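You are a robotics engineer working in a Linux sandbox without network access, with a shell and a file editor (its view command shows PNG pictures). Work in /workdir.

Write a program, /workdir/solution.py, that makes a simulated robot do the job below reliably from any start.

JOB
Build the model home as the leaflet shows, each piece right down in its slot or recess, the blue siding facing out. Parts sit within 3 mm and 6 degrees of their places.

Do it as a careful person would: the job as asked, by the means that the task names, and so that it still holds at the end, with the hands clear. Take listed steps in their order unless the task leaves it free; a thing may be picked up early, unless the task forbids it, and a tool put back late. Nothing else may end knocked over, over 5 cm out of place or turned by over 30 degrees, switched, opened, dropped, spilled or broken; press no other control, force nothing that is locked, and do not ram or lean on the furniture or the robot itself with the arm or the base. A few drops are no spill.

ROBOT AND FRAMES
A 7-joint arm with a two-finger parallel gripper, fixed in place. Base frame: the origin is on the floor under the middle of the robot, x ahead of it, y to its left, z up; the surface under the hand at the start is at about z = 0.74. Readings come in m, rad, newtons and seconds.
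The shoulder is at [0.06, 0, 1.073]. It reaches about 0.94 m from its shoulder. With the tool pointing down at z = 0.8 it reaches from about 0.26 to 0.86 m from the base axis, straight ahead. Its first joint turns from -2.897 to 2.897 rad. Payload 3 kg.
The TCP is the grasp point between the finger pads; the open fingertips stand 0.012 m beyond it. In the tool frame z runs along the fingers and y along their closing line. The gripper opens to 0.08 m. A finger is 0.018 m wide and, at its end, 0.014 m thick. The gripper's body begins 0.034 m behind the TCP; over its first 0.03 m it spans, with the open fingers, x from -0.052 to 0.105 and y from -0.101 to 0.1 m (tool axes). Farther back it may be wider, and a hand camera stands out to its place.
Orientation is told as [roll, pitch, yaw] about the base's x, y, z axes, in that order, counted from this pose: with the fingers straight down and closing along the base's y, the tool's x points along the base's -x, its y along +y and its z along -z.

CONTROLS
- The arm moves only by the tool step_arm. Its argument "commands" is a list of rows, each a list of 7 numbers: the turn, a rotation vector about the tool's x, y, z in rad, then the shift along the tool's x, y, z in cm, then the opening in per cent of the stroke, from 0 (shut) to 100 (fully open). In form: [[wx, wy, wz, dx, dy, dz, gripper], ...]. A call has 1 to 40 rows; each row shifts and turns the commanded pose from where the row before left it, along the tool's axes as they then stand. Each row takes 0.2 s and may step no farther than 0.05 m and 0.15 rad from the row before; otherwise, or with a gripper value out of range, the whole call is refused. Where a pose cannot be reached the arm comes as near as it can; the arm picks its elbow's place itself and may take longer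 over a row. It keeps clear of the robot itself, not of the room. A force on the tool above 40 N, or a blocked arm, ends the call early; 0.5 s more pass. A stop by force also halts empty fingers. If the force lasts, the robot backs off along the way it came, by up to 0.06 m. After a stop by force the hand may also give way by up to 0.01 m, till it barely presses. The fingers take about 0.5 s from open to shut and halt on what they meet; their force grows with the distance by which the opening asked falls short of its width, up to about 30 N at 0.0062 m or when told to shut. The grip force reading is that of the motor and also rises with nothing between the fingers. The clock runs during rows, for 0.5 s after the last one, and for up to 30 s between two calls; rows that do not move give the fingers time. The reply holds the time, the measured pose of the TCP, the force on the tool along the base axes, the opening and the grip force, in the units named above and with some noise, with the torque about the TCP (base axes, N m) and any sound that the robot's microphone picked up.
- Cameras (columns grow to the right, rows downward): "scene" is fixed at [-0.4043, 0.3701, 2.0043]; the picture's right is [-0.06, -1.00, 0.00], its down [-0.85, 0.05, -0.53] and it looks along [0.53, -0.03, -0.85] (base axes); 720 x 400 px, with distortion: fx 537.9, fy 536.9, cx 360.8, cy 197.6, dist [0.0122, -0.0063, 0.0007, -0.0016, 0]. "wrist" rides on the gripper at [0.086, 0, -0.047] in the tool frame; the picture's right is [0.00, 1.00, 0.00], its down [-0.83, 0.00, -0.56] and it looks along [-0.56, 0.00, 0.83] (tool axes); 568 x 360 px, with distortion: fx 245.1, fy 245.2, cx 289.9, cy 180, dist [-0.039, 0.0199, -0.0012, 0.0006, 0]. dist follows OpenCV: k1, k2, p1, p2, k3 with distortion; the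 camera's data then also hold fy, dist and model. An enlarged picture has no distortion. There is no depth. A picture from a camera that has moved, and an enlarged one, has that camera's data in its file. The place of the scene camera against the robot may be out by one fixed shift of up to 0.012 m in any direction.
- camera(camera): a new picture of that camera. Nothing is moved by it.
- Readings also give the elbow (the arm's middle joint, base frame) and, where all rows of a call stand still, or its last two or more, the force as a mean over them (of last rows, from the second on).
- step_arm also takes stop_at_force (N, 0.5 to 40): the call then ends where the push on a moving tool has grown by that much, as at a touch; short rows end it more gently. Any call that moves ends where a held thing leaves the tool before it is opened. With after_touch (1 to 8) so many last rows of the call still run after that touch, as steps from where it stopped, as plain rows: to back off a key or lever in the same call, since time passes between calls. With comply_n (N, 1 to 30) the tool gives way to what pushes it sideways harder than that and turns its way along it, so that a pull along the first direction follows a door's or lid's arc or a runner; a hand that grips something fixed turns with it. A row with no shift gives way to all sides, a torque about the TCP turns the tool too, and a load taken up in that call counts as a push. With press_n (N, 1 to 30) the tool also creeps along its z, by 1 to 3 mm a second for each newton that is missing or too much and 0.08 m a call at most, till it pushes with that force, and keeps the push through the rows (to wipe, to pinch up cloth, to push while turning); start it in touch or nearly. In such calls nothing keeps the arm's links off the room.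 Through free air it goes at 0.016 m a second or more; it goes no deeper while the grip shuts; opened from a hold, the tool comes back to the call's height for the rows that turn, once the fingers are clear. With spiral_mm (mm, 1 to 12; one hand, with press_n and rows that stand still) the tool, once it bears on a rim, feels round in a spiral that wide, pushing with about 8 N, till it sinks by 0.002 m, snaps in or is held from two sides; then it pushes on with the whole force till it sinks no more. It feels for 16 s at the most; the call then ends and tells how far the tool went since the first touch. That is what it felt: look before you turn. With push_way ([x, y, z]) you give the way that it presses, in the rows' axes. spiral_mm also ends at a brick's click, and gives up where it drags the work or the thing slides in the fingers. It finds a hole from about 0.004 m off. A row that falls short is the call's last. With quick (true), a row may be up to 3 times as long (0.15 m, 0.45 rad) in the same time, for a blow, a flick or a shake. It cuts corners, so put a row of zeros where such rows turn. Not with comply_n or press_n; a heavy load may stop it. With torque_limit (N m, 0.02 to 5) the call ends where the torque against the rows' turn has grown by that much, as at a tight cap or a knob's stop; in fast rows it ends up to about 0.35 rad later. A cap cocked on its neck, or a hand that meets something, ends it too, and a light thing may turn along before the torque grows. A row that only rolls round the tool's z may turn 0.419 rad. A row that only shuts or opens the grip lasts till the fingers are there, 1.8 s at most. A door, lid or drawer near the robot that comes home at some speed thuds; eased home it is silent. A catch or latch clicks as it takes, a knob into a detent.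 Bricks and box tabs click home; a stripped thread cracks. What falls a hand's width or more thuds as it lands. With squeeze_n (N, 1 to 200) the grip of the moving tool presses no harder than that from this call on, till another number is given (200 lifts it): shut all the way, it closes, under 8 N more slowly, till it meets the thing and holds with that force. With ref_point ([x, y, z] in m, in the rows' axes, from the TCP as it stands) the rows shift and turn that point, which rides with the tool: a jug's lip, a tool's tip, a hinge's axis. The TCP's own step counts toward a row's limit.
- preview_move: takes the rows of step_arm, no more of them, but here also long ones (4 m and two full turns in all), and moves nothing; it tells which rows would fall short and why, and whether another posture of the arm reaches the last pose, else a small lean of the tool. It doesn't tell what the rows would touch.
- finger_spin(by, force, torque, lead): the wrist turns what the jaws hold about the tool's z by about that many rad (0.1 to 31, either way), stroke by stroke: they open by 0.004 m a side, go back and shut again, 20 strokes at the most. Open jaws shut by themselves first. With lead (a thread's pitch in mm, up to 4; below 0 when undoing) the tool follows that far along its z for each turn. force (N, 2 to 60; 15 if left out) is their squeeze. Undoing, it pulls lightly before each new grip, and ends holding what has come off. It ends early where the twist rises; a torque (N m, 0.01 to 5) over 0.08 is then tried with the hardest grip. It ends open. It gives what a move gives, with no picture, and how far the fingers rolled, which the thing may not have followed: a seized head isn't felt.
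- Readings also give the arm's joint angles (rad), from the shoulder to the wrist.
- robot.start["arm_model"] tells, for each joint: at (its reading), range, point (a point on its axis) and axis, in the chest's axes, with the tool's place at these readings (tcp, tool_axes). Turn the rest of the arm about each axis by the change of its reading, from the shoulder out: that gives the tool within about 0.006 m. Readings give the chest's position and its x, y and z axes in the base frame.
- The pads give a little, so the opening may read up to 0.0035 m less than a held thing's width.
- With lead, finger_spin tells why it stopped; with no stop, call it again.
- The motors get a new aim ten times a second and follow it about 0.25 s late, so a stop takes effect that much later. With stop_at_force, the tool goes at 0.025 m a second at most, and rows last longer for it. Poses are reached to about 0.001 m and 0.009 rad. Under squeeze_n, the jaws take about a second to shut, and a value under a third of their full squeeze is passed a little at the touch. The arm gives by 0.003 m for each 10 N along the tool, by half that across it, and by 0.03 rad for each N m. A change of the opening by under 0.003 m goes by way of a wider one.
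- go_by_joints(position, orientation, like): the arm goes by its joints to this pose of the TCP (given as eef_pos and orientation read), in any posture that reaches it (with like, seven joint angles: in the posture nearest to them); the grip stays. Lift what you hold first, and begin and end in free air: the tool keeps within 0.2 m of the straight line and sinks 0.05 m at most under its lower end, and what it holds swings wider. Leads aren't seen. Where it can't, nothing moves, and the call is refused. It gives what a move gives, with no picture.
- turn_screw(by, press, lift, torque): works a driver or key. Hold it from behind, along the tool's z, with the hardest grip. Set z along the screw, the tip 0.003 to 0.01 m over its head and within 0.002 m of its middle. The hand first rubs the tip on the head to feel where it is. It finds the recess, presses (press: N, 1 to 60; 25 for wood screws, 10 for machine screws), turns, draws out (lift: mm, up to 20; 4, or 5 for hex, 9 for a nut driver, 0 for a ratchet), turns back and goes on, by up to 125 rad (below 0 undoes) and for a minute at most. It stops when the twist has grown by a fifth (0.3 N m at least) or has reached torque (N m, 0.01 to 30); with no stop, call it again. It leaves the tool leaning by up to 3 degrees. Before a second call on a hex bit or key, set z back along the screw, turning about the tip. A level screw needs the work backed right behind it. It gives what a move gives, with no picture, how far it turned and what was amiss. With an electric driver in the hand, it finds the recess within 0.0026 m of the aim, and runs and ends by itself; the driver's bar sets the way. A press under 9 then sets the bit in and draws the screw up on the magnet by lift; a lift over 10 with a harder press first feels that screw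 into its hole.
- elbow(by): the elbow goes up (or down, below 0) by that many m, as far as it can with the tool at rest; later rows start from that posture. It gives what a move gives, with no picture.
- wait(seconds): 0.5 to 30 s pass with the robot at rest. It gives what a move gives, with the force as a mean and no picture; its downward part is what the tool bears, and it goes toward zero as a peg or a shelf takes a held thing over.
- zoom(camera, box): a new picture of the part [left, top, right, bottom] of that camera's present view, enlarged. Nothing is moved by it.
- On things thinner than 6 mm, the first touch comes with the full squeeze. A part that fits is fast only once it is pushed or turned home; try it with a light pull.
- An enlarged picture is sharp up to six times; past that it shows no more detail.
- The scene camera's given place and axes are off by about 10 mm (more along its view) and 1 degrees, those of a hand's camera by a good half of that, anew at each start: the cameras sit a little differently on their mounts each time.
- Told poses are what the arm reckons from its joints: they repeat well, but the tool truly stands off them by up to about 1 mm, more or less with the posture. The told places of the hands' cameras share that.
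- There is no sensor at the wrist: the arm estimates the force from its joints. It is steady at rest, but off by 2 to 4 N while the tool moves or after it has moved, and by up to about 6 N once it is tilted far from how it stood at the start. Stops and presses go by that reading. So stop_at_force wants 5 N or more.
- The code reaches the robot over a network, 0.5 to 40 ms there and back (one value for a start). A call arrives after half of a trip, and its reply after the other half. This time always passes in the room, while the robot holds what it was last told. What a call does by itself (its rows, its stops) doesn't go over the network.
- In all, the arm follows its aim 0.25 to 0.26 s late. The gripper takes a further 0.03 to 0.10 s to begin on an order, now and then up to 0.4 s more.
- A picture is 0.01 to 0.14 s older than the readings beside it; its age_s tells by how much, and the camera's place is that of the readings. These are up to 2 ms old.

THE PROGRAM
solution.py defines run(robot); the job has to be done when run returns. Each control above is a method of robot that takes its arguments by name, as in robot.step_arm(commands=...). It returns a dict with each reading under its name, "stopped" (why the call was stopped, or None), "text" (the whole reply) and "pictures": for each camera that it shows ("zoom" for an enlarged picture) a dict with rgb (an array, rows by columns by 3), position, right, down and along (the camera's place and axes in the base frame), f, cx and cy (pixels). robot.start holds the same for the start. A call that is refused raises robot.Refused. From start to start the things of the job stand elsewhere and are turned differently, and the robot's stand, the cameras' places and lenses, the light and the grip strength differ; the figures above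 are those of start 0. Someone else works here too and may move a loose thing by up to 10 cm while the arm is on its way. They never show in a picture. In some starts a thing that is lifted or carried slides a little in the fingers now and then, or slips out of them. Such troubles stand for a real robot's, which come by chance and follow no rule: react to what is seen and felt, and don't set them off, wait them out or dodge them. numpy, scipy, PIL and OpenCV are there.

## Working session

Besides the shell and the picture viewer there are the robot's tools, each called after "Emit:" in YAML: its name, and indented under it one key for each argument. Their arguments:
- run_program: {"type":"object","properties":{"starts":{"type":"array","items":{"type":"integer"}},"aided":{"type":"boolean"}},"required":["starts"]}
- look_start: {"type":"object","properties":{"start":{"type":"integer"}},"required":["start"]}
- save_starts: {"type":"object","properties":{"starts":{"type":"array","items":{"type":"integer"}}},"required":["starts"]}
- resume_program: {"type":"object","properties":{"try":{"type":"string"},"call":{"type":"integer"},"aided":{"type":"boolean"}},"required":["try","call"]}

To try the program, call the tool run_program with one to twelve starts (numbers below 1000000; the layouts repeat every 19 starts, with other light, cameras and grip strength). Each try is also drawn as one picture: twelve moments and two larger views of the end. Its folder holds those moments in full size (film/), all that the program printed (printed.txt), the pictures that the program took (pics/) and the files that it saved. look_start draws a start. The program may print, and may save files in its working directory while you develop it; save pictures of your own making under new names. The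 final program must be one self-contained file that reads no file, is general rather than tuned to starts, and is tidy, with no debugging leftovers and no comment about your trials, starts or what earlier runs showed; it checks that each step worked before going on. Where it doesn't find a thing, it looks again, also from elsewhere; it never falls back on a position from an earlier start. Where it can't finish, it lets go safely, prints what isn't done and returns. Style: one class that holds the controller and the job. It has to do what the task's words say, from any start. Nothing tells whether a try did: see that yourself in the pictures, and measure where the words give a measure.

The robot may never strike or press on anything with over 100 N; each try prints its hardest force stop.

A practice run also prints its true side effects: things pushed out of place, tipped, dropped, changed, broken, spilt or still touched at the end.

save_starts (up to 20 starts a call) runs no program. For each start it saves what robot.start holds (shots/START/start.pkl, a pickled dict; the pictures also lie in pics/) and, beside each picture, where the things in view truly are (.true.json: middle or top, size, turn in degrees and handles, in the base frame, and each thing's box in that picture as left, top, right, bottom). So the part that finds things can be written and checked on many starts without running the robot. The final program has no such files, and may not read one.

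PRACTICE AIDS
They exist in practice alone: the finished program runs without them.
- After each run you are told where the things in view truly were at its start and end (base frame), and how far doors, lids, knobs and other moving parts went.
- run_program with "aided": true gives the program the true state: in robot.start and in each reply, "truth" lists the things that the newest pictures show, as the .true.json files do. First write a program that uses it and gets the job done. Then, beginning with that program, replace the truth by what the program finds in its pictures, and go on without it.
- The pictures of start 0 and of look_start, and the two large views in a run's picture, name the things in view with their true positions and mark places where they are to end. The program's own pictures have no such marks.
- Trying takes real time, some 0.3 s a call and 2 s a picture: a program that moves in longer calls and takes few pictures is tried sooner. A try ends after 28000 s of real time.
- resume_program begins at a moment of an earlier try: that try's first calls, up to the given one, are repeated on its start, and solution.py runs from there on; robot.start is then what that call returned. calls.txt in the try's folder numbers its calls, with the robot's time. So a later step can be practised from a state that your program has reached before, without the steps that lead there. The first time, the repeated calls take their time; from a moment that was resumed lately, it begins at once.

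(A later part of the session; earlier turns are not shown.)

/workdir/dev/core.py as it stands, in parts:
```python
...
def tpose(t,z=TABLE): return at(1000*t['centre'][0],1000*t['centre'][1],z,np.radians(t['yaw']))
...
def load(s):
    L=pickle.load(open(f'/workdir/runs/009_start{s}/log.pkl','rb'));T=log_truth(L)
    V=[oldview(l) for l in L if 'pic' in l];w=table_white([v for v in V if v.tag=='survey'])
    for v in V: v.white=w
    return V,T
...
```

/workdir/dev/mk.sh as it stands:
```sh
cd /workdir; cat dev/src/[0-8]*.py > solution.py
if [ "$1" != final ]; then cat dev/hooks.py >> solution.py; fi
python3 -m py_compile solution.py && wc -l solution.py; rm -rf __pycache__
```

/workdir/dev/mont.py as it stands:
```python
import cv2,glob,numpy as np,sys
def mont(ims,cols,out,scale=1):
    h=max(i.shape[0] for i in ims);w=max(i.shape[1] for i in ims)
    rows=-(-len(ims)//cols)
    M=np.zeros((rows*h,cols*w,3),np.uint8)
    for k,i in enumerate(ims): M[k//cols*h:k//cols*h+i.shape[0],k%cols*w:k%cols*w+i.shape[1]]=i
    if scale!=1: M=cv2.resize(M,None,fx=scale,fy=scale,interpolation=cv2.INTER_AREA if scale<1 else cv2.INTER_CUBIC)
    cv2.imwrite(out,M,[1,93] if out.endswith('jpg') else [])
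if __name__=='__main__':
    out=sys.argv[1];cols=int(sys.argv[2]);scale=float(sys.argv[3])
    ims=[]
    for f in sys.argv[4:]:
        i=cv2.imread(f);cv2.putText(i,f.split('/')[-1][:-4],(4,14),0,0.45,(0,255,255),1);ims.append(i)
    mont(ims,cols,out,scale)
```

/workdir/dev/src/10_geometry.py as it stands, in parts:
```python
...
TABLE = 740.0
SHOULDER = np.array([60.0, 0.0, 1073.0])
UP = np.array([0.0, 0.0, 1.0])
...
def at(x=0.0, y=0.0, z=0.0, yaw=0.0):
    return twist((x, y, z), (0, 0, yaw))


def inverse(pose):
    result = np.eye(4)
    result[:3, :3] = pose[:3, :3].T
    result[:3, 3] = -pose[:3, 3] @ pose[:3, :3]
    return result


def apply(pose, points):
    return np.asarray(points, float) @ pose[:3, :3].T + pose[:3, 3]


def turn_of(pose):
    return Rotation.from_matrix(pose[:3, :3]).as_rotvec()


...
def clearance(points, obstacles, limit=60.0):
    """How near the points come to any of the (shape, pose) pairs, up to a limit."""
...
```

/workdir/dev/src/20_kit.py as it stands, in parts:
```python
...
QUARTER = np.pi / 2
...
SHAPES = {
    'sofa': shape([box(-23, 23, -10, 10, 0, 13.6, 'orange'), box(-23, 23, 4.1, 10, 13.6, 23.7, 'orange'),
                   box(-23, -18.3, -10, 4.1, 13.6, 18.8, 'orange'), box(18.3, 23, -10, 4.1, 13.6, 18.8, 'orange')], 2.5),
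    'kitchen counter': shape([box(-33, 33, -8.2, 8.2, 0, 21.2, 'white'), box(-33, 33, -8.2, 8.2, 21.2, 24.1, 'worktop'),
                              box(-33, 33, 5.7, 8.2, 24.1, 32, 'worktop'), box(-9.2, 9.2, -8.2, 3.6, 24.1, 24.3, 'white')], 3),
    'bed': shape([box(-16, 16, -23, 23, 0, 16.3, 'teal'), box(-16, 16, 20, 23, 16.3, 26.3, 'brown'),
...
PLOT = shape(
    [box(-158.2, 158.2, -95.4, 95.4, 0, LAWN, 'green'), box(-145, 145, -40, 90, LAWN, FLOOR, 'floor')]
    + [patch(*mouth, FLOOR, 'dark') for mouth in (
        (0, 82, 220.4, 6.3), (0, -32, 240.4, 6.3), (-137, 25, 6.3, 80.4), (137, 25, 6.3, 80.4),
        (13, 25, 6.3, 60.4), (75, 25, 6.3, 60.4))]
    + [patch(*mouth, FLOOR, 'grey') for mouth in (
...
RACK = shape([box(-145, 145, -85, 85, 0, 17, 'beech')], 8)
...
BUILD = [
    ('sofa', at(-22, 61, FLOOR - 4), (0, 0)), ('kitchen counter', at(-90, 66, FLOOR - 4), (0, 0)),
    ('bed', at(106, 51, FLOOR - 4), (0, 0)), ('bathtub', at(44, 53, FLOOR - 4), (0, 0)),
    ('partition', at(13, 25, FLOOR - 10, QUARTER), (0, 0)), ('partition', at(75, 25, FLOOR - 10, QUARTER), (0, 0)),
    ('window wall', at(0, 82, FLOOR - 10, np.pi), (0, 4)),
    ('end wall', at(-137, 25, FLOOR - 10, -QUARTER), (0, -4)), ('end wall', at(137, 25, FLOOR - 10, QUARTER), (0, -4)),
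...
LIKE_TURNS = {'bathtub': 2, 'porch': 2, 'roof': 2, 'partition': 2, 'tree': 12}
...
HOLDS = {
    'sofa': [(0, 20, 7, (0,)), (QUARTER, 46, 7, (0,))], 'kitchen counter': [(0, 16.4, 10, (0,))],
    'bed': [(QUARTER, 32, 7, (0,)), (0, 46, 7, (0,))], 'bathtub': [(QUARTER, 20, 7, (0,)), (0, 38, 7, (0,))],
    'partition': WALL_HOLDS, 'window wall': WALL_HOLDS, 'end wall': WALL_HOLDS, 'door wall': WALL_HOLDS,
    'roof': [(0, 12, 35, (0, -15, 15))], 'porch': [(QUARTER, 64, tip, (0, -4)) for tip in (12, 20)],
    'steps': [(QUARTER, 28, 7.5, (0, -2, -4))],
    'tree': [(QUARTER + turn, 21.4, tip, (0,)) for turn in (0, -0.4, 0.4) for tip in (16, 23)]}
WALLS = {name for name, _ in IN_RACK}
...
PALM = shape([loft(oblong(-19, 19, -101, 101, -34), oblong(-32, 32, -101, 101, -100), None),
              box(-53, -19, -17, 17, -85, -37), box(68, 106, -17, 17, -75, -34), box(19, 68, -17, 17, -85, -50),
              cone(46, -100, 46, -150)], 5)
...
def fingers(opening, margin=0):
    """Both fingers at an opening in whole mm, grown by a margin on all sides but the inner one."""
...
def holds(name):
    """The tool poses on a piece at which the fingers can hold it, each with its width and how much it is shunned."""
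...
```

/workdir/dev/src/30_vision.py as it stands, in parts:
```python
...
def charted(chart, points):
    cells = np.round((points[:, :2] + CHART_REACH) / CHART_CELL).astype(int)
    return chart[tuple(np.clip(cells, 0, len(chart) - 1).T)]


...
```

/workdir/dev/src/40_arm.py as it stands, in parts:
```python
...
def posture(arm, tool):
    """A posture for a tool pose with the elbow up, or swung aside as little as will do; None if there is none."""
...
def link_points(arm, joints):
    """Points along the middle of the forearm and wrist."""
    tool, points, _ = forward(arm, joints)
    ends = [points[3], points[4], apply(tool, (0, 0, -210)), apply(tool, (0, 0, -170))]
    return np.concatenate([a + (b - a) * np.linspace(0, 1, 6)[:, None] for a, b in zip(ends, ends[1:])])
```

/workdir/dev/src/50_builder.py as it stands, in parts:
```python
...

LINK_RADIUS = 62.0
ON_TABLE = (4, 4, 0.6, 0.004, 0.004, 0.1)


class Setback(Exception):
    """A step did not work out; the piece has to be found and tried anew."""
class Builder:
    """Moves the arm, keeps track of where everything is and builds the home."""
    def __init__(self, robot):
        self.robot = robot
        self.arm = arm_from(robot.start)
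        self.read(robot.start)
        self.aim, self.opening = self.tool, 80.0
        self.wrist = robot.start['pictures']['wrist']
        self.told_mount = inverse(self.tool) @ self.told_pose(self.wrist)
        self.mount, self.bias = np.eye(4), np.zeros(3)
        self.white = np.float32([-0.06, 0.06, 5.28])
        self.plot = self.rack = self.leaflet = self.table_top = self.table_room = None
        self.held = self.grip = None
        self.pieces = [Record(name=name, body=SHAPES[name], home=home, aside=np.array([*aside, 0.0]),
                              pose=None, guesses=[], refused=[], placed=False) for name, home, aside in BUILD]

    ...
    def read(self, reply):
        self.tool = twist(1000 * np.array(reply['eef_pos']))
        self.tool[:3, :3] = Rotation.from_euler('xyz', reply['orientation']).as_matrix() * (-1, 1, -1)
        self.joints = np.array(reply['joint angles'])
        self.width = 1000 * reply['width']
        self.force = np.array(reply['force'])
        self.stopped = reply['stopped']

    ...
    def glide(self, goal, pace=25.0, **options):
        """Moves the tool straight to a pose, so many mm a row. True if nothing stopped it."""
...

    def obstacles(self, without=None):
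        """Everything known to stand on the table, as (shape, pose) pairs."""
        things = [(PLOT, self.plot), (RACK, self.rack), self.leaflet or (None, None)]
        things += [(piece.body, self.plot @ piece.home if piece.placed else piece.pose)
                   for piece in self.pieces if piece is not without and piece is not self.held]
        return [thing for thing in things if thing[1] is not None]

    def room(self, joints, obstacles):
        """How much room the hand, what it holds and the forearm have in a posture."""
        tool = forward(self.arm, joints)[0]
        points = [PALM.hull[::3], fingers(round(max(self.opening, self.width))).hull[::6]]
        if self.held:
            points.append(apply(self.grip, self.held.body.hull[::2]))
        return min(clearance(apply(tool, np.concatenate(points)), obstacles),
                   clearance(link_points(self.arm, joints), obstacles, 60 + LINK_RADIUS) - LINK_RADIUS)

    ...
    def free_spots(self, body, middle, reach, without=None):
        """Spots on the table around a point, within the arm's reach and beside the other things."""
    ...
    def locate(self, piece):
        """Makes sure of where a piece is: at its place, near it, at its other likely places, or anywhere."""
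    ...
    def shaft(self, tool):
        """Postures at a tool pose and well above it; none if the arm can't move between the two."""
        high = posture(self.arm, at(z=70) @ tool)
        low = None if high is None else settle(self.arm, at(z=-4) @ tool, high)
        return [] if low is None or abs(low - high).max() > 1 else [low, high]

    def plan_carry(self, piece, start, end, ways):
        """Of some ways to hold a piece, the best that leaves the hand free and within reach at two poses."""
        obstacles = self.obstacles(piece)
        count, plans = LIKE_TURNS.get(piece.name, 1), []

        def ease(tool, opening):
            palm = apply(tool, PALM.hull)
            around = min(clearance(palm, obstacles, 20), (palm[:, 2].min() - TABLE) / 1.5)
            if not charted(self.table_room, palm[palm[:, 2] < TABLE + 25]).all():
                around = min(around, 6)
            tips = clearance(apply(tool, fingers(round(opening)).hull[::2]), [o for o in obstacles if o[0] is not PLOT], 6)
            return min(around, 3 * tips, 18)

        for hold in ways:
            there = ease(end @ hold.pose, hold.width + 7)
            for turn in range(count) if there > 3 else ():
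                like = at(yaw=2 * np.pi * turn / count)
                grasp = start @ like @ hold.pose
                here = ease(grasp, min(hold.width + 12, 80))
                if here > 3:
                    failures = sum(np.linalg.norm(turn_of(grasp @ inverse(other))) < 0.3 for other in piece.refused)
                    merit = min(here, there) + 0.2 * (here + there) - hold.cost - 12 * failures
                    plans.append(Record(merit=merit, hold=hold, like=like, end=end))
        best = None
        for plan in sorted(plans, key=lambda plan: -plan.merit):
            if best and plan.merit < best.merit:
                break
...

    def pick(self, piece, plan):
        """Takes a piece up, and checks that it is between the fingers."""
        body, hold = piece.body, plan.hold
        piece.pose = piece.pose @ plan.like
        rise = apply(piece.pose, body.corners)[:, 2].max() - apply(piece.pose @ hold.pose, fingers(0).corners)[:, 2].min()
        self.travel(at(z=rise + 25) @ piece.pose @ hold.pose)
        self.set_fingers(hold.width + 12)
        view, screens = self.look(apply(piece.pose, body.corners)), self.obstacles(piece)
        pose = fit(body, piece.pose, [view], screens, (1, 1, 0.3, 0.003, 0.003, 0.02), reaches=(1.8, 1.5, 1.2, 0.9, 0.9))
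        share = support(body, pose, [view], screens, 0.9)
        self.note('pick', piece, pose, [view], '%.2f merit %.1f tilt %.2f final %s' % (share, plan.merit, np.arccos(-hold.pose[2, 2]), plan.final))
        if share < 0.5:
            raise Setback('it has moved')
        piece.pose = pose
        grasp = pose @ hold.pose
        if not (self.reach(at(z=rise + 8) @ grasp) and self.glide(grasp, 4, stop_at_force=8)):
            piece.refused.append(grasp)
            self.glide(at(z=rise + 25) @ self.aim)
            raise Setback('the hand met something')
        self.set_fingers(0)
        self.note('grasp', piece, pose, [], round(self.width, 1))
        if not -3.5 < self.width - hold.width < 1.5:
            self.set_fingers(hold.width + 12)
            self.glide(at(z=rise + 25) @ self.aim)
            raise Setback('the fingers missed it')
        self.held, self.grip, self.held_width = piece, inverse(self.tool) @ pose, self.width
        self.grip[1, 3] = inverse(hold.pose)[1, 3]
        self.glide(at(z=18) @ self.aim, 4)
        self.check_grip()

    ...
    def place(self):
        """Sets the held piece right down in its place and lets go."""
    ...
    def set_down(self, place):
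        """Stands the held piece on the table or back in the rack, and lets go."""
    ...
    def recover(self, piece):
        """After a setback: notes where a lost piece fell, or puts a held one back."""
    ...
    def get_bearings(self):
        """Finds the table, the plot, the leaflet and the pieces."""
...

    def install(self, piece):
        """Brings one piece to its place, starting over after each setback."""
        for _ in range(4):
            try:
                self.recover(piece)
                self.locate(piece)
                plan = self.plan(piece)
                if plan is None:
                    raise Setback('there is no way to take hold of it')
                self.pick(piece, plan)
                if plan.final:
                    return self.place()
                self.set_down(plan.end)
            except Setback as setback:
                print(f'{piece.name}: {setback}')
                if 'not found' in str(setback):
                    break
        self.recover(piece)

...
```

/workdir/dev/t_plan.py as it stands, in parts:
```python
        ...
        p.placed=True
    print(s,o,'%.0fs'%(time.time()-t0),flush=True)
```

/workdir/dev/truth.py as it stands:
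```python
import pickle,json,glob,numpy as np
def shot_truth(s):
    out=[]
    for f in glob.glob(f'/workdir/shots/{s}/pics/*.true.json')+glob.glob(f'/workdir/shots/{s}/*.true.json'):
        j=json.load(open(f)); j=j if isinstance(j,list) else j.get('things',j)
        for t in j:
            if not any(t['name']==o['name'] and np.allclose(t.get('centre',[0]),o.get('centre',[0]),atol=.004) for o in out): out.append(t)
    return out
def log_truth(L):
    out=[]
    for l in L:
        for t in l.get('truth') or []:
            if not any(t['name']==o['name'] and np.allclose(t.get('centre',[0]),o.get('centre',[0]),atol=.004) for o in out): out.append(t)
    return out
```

```bash
cd /workdir; export OMP_NUM_THREADS=1; cat > dev/t1.py <<'E'
exec(open('/workdir/dev/core.py').read())
from truth import shot_truth
for s,k in ((1,14),(2,14),(5,12),(16,11),(11,14),(7,12),(14,3)):
    st=pickle.load(open(f'shots/{s}/start.pkl','rb'));B=Builder(Record(start=st));T=shot_truth(s)
    B.table_top=np.ones((441,441),bool);B.table_room=100.*B.table_top
    B.plot=tpose([t for t in T if t['name']=='model plot'][0]);B.rack=tpose([t for t in T if t['name']=='model door wall'][0])@at(0,63)
    for p in B.pieces:
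        c=[t for t in T if t['name']=='model '+p.name]
        if c: p.pose=tpose(c[0],TABLE+(6.5 if 'wall' in p.name or 'part' in p.name else 0));T.remove(c[0])
    for p in B.pieces[:k]: p.placed=True
    p=B.pieces[k];home=B.plot@p.home
    print(s,p.name,'on plot',(inverse(B.plot)@p.pose)[:2,3],'on rack',(inverse(B.rack)@p.pose)[:2,3],'yaw',np.degrees(turn_of(inverse(B.plot)@p.pose)[2]).round())
    for nm,pose in(('here',p.pose),('home',home)):
        pl=B.plan_carry(p,pose,pose,holds(p.name));print('  ',nm,pl and (round(pl.merit),pl.hold.pose[:3,2],pl.hold.pose[:3,0]))
    if k in(11,12):
      for h in holds(p.name):
        t=home@h.pose;c=clearance(apply(t,PALM.hull),B.obstacles(p),20);f=clearance(apply(t,fingers(round(h.width+7)).hull),B.obstacles(p)[1:],6)
        if c>3 and f>1: print('     ',h.pose[:3,2],h.pose[:3,0],h.pose[:3,3],round(c),round(f),[x.round(1) for x in B.shaft(t)][:1],posture(B.arm,at(z=70)@t) is not None,np.linalg.norm(apply(t,(0,0,-207))-SHOULDER).round())
E
python3 dev/t1.py
```

```text
1 tree on plot [ 14.1  140.31] on rack [ 102.19 -328.93] yaw -108.0
   here None
   home (20, array([ 0.  ,  0.48, -0.88]), array([0.  , 0.88, 0.48]))
2 tree on plot [ 36.77 135.76] on rack [ 132.22 -367.7 ] yaw 27.0
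   here None
   home (10, array([ 0.  ,  0.34, -0.94]), array([-0.  , -0.94, -0.34]))
5 steps on plot [ 78.49 173.2 ] on rack [  39.26 -443.64] yaw -58.0
   here None
   home (13, array([ 0.  ,  0.61, -0.8 ]), array([0.  , 0.8 , 0.61]))
      [ 0.    0.17 -0.99] [-0.   -0.99 -0.17] [-0.   -3.18 20.85] 4 4 [array([ 1.4,  1. , -0.4,  1.4,  0.2,  0.9,  1.9])] True 726.0
      [ 0.    0.17 -0.99] [-0.   -0.99 -0.17] [-0.   -5.18 20.85] 6 6 [array([ 1.4,  1. , -0.4,  1.4,  0.2,  0.9,  1.9])] True 727.0
      [ 0.    0.34 -0.94] [-0.   -0.94 -0.34] [-0.   -2.4  21.86] 10 1 [array([ 1.7,  1.2, -0.8,  1.3,  0.5,  1.1,  1.8])] True 743.0
      [ 0.    0.34 -0.94] [-0.   -0.94 -0.34] [-0.   -4.4  21.86] 10 3 [array([ 1.7,  1.2, -0.8,  1.3,  0.5,  1.1,  1.8])] True 744.0
      [ 0.    0.34 -0.94] [-0.   -0.94 -0.34] [-0.   -6.4  21.86] 10 5 [array([ 1.7,  1.2, -0.8,  1.3,  0.5,  1.1,  1.8])] True 745.0
      [ 0.    0.17 -0.99] [0.   0.99 0.17] [-0.   -1.18 20.85] 5 2 [array([ 1.1,  0.9,  0. ,  1.4, -0.2,  0.9, -1. ])] True 725.0
      [ 0.    0.17 -0.99] [0.   0.99 0.17] [-0.   -3.18 20.85] 4 4 [array([ 1.1,  0.9,  0. ,  1.4, -0.2,  0.9, -1. ])] True 726.0
      [ 0.    0.48 -0.88] [0.   0.88 0.48] [-0.   -3.36 22.35] 10 1 [array([ 1.2,  1.1,  0. ,  1.2, -0.5,  1.2, -0.8])] True 759.0
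      [ 0.    0.48 -0.88] [0.   0.88 0.48] [-0.   -5.36 22.35] 10 3 [array([ 1.2,  1.1,  0. ,  1.2, -0.5,  1.2, -0.8])] True 760.0
      [ 0.    0.48 -0.88] [0.   0.88 0.48] [-0.   -7.36 22.35] 11 5 [array([ 1.2,  1.1,  0. ,  1.2, -0.5,  1.2, -0.8])] True 761.0
      [ 0.    0.61 -0.8 ] [0.   0.8  0.61] [-0.   -4.24 22.5 ] 18 1 [array([ 1.2,  1.2,  0. ,  1. , -0.6,  1.4, -0.8])] True 775.0
      [ 0.    0.61 -0.8 ] [0.   0.8  0.61] [-0.   -6.24 22.5 ] 16 3 [array([ 1.2,  1.2,  0. ,  1. , -0.6,  1.4, -0.8])] True 777.0
      [ 0.    0.61 -0.8 ] [0.   0.8  0.61] [-0.   -8.24 22.5 ] 15 5 [array([ 1.2,  1.2,  0. ,  1. , -0.6,  1.4, -0.8])] True 778.0
      [ 0.    0.7  -0.71] [0.   0.71 0.7 ] [-0.   -4.92 22.36] 13 2 [array([ 1.3,  1.3,  0. ,  0.8, -0.6,  1.5, -0.8])] True 790.0
      [ 0.    0.7  -0.71] [0.   0.71 0.7 ] [-0.   -6.92 22.36] 13 4 [array([ 1.3,  1.3,  0. ,  0.8, -0.6,  1.5, -0.8])] True 791.0
      [ 0.    0.7  -0.71] [0.   0.71 0.7 ] [-0.   -8.92 22.36] 11 6 [array([ 1.3,  1.3,  0. ,  0.8, -0.6,  1.5, -0.8])] True 792.0
16 porch on plot [ 11.48 165.09] on rack [  -4.52 -459.99] yaw -64.0
   here None
   home (18, array([ 0.  ,  0.48, -0.88]), array([0.  , 0.88, 0.48]))
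      [ 0.    0.48 -0.88] [-0.   -0.88 -0.48] [-0.   -3.36 26.85] 7 6 [array([ 1.9,  1. , -0.8,  1.9,  0.3,  0.8,  1.8])] True 634.0
      [ 0.    0.48 -0.88] [-0.   -0.88 -0.48] [-0.   -7.36 26.85] 7 6 [array([ 1.9,  1. , -0.8,  1.9,  0.3,  0.8,  1.8])] True 636.0
      [ 0.    0.61 -0.8 ] [-0.   -0.8  -0.61] [-0.   -4.24 27.  ] 12 6 [] False 648.0
      [ 0.    0.61 -0.8 ] [-0.   -0.8  -0.61] [-0.   -8.24 27.  ] 13 6 [] False 650.0
      [ 0.    0.7  -0.71] [-0.   -0.71 -0.7 ] [-0.   -4.92 26.86] 16 6 [] False 661.0
      [ 0.    0.7  -0.71] [-0.   -0.71 -0.7 ] [-0.   -8.92 26.86] 16 6 [] False 662.0
      [ 0.    0.17 -0.99] [0.   0.99 0.17] [-0.   -5.18 25.35] 5 6 [array([ 1.1,  0.6,  0. ,  2. , -0.3,  0.6, -1. ])] True 609.0
      [ 0.    0.34 -0.94] [0.   0.94 0.34] [-0.   -2.4  26.36] 10 6 [array([ 1.1,  0.7,  0. ,  1.9, -0.5,  0.7, -0.9])] True 621.0
      [ 0.    0.34 -0.94] [0.   0.94 0.34] [-0.   -6.4  26.36] 11 6 [array([ 1.1,  0.7,  0. ,  1.9, -0.5,  0.7, -0.8])] True 623.0
      [ 0.    0.48 -0.88] [0.   0.88 0.48] [-0.   -3.36 26.85] 15 6 [array([ 1.2,  0.7,  0. ,  1.9, -0.6,  0.9, -0.7])] True 634.0
      [ 0.    0.48 -0.88] [0.   0.88 0.48] [-0.   -7.36 26.85] 15 6 [array([ 1.2,  0.7,  0. ,  1.8, -0.6,  0.9, -0.7])] True 636.0
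      [ 0.    0.61 -0.8 ] [0.   0.8  0.61] [-0.   -4.24 27.  ] 20 6 [array([ 1.2,  0.8,  0. ,  1.8, -0.7,  1. , -0.7])] True 648.0
      [ 0.    0.61 -0.8 ] [0.   0.8  0.61] [-0.   -8.24 27.  ] 20 6 [array([ 1.2,  0.8,  0. ,  1.8, -0.7,  1. , -0.7])] True 650.0
      [ 0.    0.7  -0.71] [0.   0.71 0.7 ] [-0.   -4.92 26.86] 20 6 [array([ 1.3,  0.8,  0. ,  1.7, -0.8,  1.2, -0.6])] True 661.0
      [ 0.    0.7  -0.71] [0.   0.71 0.7 ] [-0.   -8.92 26.86] 20 6 [array([ 1.3,  0.8,  0. ,  1.7, -0.8,  1.2, -0.6])] True 662.0
      [ 0.    0.34 -0.94] [-0.   -0.94 -0.34] [-0.   -2.4  34.36] 7 6 [array([ 1.9,  0.9, -0.8,  1.9,  0.4,  0.7,  1.7])] True 620.0
      [ 0.    0.34 -0.94] [-0.   -0.94 -0.34] [-0.   -6.4  34.36] 7 6 [array([ 1.9,  0.9, -0.8,  1.9,  0.4,  0.7,  1.7])] True 621.0
      [ 0.    0.48 -0.88] [-0.   -0.88 -0.48] [-0.   -3.36 34.85] 11 6 [array([ 1.9,  0.9, -0.8,  1.9,  0.2,  0.8,  1.8])] True 633.0
      [ 0.    0.48 -0.88] [-0.   -0.88 -0.48] [-0.   -7.36 34.85] 12 6 [array([ 1.9,  0.9, -0.8,  1.9,  0.2,  0.8,  1.9])] True 634.0
      [ 0.    0.61 -0.8 ] [-0.   -0.8  -0.61] [-0.   -4.24 35.  ] 16 6 [] False 646.0
      [ 0.    0.61 -0.8 ] [-0.   -0.8  -0.61] [-0.   -8.24 35.  ] 18 6 [] False 648.0
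      [ 0.    0.7  -0.71] [-0.   -0.71 -0.7 ] [-0.   -4.92 34.86] 20 6 [] False 659.0
      [ 0.    0.7  -0.71] [-0.   -0.71 -0.7 ] [-0.   -8.92 34.86] 16 6 [] False 661.0
      [ 0.    0.17 -0.99] [0.   0.99 0.17] [-0.   -5.18 33.35] 6 6 [array([ 1.1,  0.6,  0. ,  2. , -0.3,  0.6, -1.1])] True 608.0
      [ 0.    0.34 -0.94] [0.   0.94 0.34] [-0.   -2.4  34.36] 10 6 [array([ 1.1,  0.7,  0. ,  1.9, -0.5,  0.7, -0.9])] True 620.0
      [ 0.    0.34 -0.94] [0.   0.94 0.34] [-0.   -6.4  34.36] 14 6 [array([ 1.1,  0.7,  0. ,  1.9, -0.5,  0.7, -0.9])] True 621.0
      [ 0.    0.48 -0.88] [0.   0.88 0.48] [-0.   -3.36 34.85] 16 6 [array([ 1.2,  0.7,  0. ,  1.9, -0.6,  0.9, -0.8])] True 633.0
      [ 0.    0.48 -0.88] [0.   0.88 0.48] [-0.   -7.36 34.85] 20 6 [array([ 1.2,  0.7,  0. ,  1.9, -0.6,  0.9, -0.7])] True 634.0
      [ 0.    0.61 -0.8 ] [0.   0.8  0.61] [-0.   -4.24 35.  ] 20 6 [array([ 1.2,  0.7,  0. ,  1.8, -0.7,  1. , -0.7])] True 646.0
      [ 0.    0.61 -0.8 ] [0.   0.8  0.61] [-0.   -8.24 35.  ] 20 6 [array([ 1.2,  0.7,  0. ,  1.8, -0.7,  1. , -0.7])] True 648.0
      [ 0.    0.7  -0.71] [0.   0.71 0.7 ] [-0.   -4.92 34.86] 20 6 [array([ 1.3,  0.8,  0. ,  1.7, -0.8,  1.2, -0.6])] True 659.0
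      [ 0.    0.7  -0.71] [0.   0.71 0.7 ] [-0.   -8.92 34.86] 20 6 [array([ 1.3,  0.8,  0. ,  1.7, -0.8,  1.2, -0.6])] True 661.0
11 tree on plot [ 92.34 185.09] on rack [ 128.75 -384.91] yaw -80.0
   here (3, array([ 0.13, -0.32, -0.94]), array([-0.37,  0.87, -0.34]))
   home (10, array([ 0.  ,  0.34, -0.94]), array([-0.  , -0.94, -0.34]))
7 steps on plot [ 190.74 -100.52] on rack [-132.85 -518.31] yaw -21.0
   here (20, array([ 0.  ,  0.48, -0.88]), array([0.  , 0.88, 0.48]))
   home (5, array([ 0.  ,  0.17, -0.99]), array([0.  , 0.99, 0.17]))
      [ 0.    0.17 -0.99] [-0.   -0.99 -0.17] [-0.   -3.18 20.85] 3 4 [array([ 0.8,  0.6,  0. ,  2.3,  0. ,  0.1, -0. ])] True 523.0
      [ 0.    0.17 -0.99] [-0.   -0.99 -0.17] [-0.   -5.18 20.85] 3 6 [array([ 0.8,  0.5,  0. ,  2.3,  0. ,  0.1, -0. ])] True 521.0
      [ 0.    0.17 -0.99] [0.   0.99 0.17] [-0.   -1.18 20.85] 5 2 [array([ 0.8,  0.6,  0. ,  2.3,  0. ,  0.1, -3.2])] True 525.0
      [ 0.    0.17 -0.99] [0.   0.99 0.17] [-0.   -3.18 20.85] 4 4 [array([ 0.8,  0.6,  0. ,  2.3,  0. ,  0.1, -3.2])] True 523.0
      [ 0.    0.48 -0.88] [0.   0.88 0.48] [-0.   -3.36 22.35] 3 1 [array([ 0.8,  0.6,  0. ,  2.4, -0. , -0.4, -3.1])] True 465.0
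14 bathtub on plot [-87.4  152.61] on rack [-139.53 -397.96] yaw -8.0
   here (3, array([-0.  , -0.34, -0.94]), array([ 0.  ,  0.94, -0.34]))
   home (25, array([ 0.,  0., -1.]), array([-0., -1., -0.]))
```

```bash
cd /workdir; export OMP_NUM_THREADS=1; cat > dev/ed.py <<'E'
def sub(f,a,b,n=1):
    s=open(f).read(); assert s.count(a)>=1,(f,a); open(f,'w').write(s.replace(a,b) if n==0 else s.replace(a,b,n))
def cut(f,a,b,new):
    s=open(f).read(); i=s.index(a); j=s.index(b,i) if b else len(s); open(f,'w').write(s[:i]+new+s[j:])
G='/workdir/dev/src/10_geometry.py';V='/workdir/dev/src/30_vision.py';B='/workdir/dev/src/50_builder.py';K='/workdir/dev/src/20_kit.py';A='/workdir/dev/src/40_arm.py';H='/workdir/dev/hooks.py'
E
python3 - <<'E'
exec(open('dev/ed.py').read())
cut(B,'    def obstacles','    def room','''    def obstacles(self, without=None, ahead=False):
        """Everything known to stand on the table, as (shape, pose) pairs; ahead: at that piece's turn."""
        things = [(PLOT, self.plot), (RACK, self.rack), self.leaflet or (None, None)]
        things += [(piece.body, self.plot @ piece.home if piece.placed or (ahead and piece.step < without.step) else piece.pose)
                   for piece in self.pieces if piece is not without and piece is not self.held]
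        return [thing for thing in things if thing[1] is not None]

''')
cut(B,"        self.pieces = [Record(name","\n    # ---","""        self.pieces = [Record(step=step, name=name, body=SHAPES[name], home=home, aside=aside, pose=None, guesses=[],
                              refused=[], placed=False) for step, (name, home, aside) in enumerate(BUILD)]
""")
cut(B,'    def plan_carry','    def pick(','''    def ease(self, tool, opening, obstacles):
        """How freely the open hand stands at a pose, about in mm; 18 is ample."""
        palm = apply(tool, PALM.hull)
        around = min(clearance(palm, obstacles, 20), (palm[:, 2].min() - TABLE) / 1.5)
        if not charted(self.table_room, palm[palm[:, 2] < TABLE + 25]).all():
            around = min(around, 9)
        tips = clearance(apply(tool, fingers(round(min(opening, 80))).hull[::2]), obstacles[1:], 6)
        return min(around, 3 * tips, 18)

    def plan_carry(self, piece, start, end, obstacles, ways=None):
        """The best hold on a piece that leaves the hand free and within reach at a start, an end, or both."""
        count, plans = LIKE_TURNS.get(piece.name, 1), []
        likes = [np.eye(4)] if start is None else [at(yaw=2 * np.pi * turn / count) for turn in range(count)]
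        for hold in ways or holds(piece.name):
            there = 18 if end is None else self.ease(end @ hold.pose, hold.width + 7, obstacles)
            for like in likes if there > 2.5 else ():
                tools = [pose @ turn @ hold.pose for pose, turn in ((start, like), (end, np.eye(4))) if pose is not None]
                here = 18 if start is None else self.ease(tools[0], hold.width + 10, obstacles)
                if here > 2.5:
                    failures = sum(abs(tools[0] - other)[:3].max(0) @ (1, 1, 1, 0.02) < 0.7 for other in piece.refused)
                    merit = min(here, there) + 0.2 * (here + there) - hold.cost - 12 * failures
                    plans.append(Record(merit=merit, hold=hold, like=like, tools=tools, rest=None))
        best = Record(merit=-np.inf, hold=None)
        for plan in sorted(plans, key=lambda plan: -plan.merit):
            if plan.merit < best.merit:
                break
            ends = [joints for tool in plan.tools for joints in self.shaft(tool)]
            if len(ends) == 2 * len(plan.tools):
                plan.merit -= 0.5 * abs(ends[0][6] - ends[-2][6]) + 10 * max(0, 0.9 - min(joints[3] for joints in ends))
                free = min(clearance(link_points(self.arm, joints), obstacles, 80) for joints in ends) > LINK_RADIUS + 5
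                if free and plan.merit > best.merit:
                    best = plan
        return best

    def rests(self, piece, obstacles):
        """A few open spots on the table where a piece can be set down."""
        spots = self.free_spots(PLOT, (400, 100), 700, piece)
        spots = spots[charted(self.table_room, spots) > piece.body.radius + 8]
        radius = np.linalg.norm((spots - SHOULDER)[:, :2], axis=1)
        room = np.array([clearance(spot[None] + 10 * UP, obstacles, 130) for spot in spots])
        chosen = []
        for i in np.argsort(0.25 * abs(radius - 540) - room):
            if len(chosen) < 5 and room[i] > piece.body.radius + 8 and all(np.linalg.norm(spots[i] - c) > 60 for c in chosen):
                chosen.append(spots[i])
        return chosen

    def plan_rest(self, piece):
        """How to move a piece to a rest from which it can well be carried to its place when its turn comes."""
        home, now, then = self.plot @ piece.home, self.obstacles(piece), self.obstacles(piece, ahead=True)
        first, last = self.plan_carry(piece, piece.pose, None, now), self.plan_carry(piece, None, home, then)
        best, bar = Record(merit=-np.inf, hold=None), -np.inf
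        for spot in self.rests(piece, now + then) if first.hold and last.hold else ():
            for rest in (at(*spot, turn * np.pi / 6) for turn in range(12)):
                onward = self.plan_carry(piece, rest, home, then, [last.hold])
                plan = self.plan_carry(piece, piece.pose, rest, now, [first.hold]) if onward.hold else onward
                if plan.merit + onward.merit > bar:
                    best, bar = plan, plan.merit + onward.merit
                    best.rest, best.merit = rest, min(plan.merit, onward.merit)
        return best

    def plan(self, piece):
        """How to carry a piece to its place: straight there, or by way of a rest if that gives much more room."""
        plan = self.plan_carry(piece, piece.pose, self.plot @ piece.home, self.obstacles(piece))
        if plan.merit < ROOMY and piece.name not in WALLS:
            detour = self.plan_rest(piece)
            plan = detour if detour.merit > plan.merit + 5 else plan
        return plan

    def hemmed_in(self, piece):
        """Whether a piece will be much harder to take hold of at its turn than it is now."""
        then = self.plan_carry(piece, piece.pose, None, self.obstacles(piece, ahead=True)).merit
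        return then < ROOMY and self.plan_carry(piece, piece.pose, None, self.obstacles(piece)).merit > then + 5

''')
sub(B,"        body, hold = piece.body, plan.hold\n","        body, hold = piece.body, plan.hold\n        if hold is None:\n            raise Setback('there is no way to take hold of it')\n")
sub(B,"hold.width + 12","hold.width + 10",0)
sub(B,"np.arccos(-hold.pose[2, 2]), plan.final)","np.arccos(-hold.pose[2, 2]), plan.rest is None)")
sub(B,"LINK_RADIUS = 62.0\n","LINK_RADIUS = 62.0\nROOMY = 9.0\n")
cut(B,'    def install','\n\ndef run','''    def install(self, piece, early=False):
        """Brings one piece to its place, or early on to a rest, starting over after each setback."""
        for _ in range(4):
            try:
                self.recover(piece)
                self.locate(piece)
                plan = self.plan_rest(piece) if early else self.plan(piece)
                self.pick(piece, plan)
                if plan.rest is None:
                    return self.place()
                self.set_down(plan.rest)
                if early:
                    return
            except Setback as setback:
                print(f'{piece.name}: {setback}')
                if 'not found' in str(setback):
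                    break
        self.recover(piece)

    def build(self):
        self.get_bearings()
        for piece in self.pieces:
            if piece.name == 'partition' and not self.pieces[piece.step - 1].name == 'partition':
                for later in self.pieces[piece.step:]:
                    if later.name not in WALLS and later.pose is not None and self.hemmed_in(later):
                        self.install(later, early=True)
            self.install(piece)
        self.glide(at(z=100) @ self.aim)
        print('not in place:', [piece.name for piece in self.pieces if not piece.placed])
''')
sub(K,"'kitchen counter': [(0, 16.4, 10, (0,))]","'kitchen counter': [(0, 16.4, 10, (0,)), (QUARTER, 66, 10, (0,))]")
sub(K,"'porch': [(QUARTER, 64, tip, (0, -4)) for tip in (12, 20)],","'porch': [(QUARTER, 64, tip, (0, -4)) for tip in (12, 20)] + [(0, 28, 6, (0,))],")
sub(K,"'steps': [(QUARTER, 28, 7.5, (0, -2, -4))]","'steps': [(QUARTER, 28, 7.5, (0, -2, -4)), (0, 16, 3.5, (0,))]")
cut('dev/t_plan.py',"    for p in B.pieces:\n        for k","    print(s,o",'''    for p in B.pieces:
        if p.step==4:
            for q in B.pieces[10:]:
                if q.pose is not None and B.hemmed_in(q):
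                    pl=B.plan_rest(q);o+='[early %s %.0f] '%(q.name,pl.merit)
                    if pl.hold: q.pose=pl.rest
        for k in range(3):
          if p.pose is not None:
            pl=B.plan(p)
            if pl.hold is None: o+='%s NONE(r%.0f) '%(p.name[:3],np.linalg.norm((p.pose[:3,3]-SHOULDER)[:2]));break
            if pl.merit<12 or pl.rest is not None or k: o+='%s %.0f/%.0f%s '%(p.name[:3],pl.merit,np.degrees(np.arccos(-pl.hold.pose[2,2])),'' if pl.rest is None else '->')
            if pl.rest is None: break
            p.pose=pl.rest
        p.placed=True
''')
E
sh dev/mk.sh; (python3 dev/t_plan.py 0 1 2 3 4 5 6 7 8 9 & python3 dev/t_plan.py 10 11 12 13 14 15 16 17 18; wait)
```

```text
1413 solution.py
0 ste 12/37  12s
10 ste 10/20 tre 20/10-> tre 20/29  22s
1 [early tree 20] ste 8/20  24s
11 ste 11/20 tre 12/0-> tre 12/20  23s
12 por 10/20 ste 8/20 tre 12/20  13s
2 kit 10/37 [early tree 12] ste 13/20-> ste 13/20 tre 12/20  30s
13 ste 11/29  10s
3 por 14/20-> por 14/20 ste 13/0-> ste 13/20 tre 12/20  15s
14 bat 4/20 ste 8/20  13s
4 ste 11/29  10s
15 ste 13/0-> ste 13/20 tre 8/20  21s
5 por 15/10-> por 18/29 ste 12/10-> ste 12/37 tre 11/0  14s
6 ste 13/20-> ste 13/20  12s
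16 por 18/10-> por 18/29 ste 12/10-> ste 12/37  14s
7 por 10/20-> por 18/29 ste 5/10  16s
17 por 6/10 ste 8/10-> ste 8/10 tre 11/20  21s
8 bat 11/20 ste 12/37  9s
18 ste 9/29 tre 12/20  10s
9 por 12/20 ste 11/20 tre 12/20  9s
```

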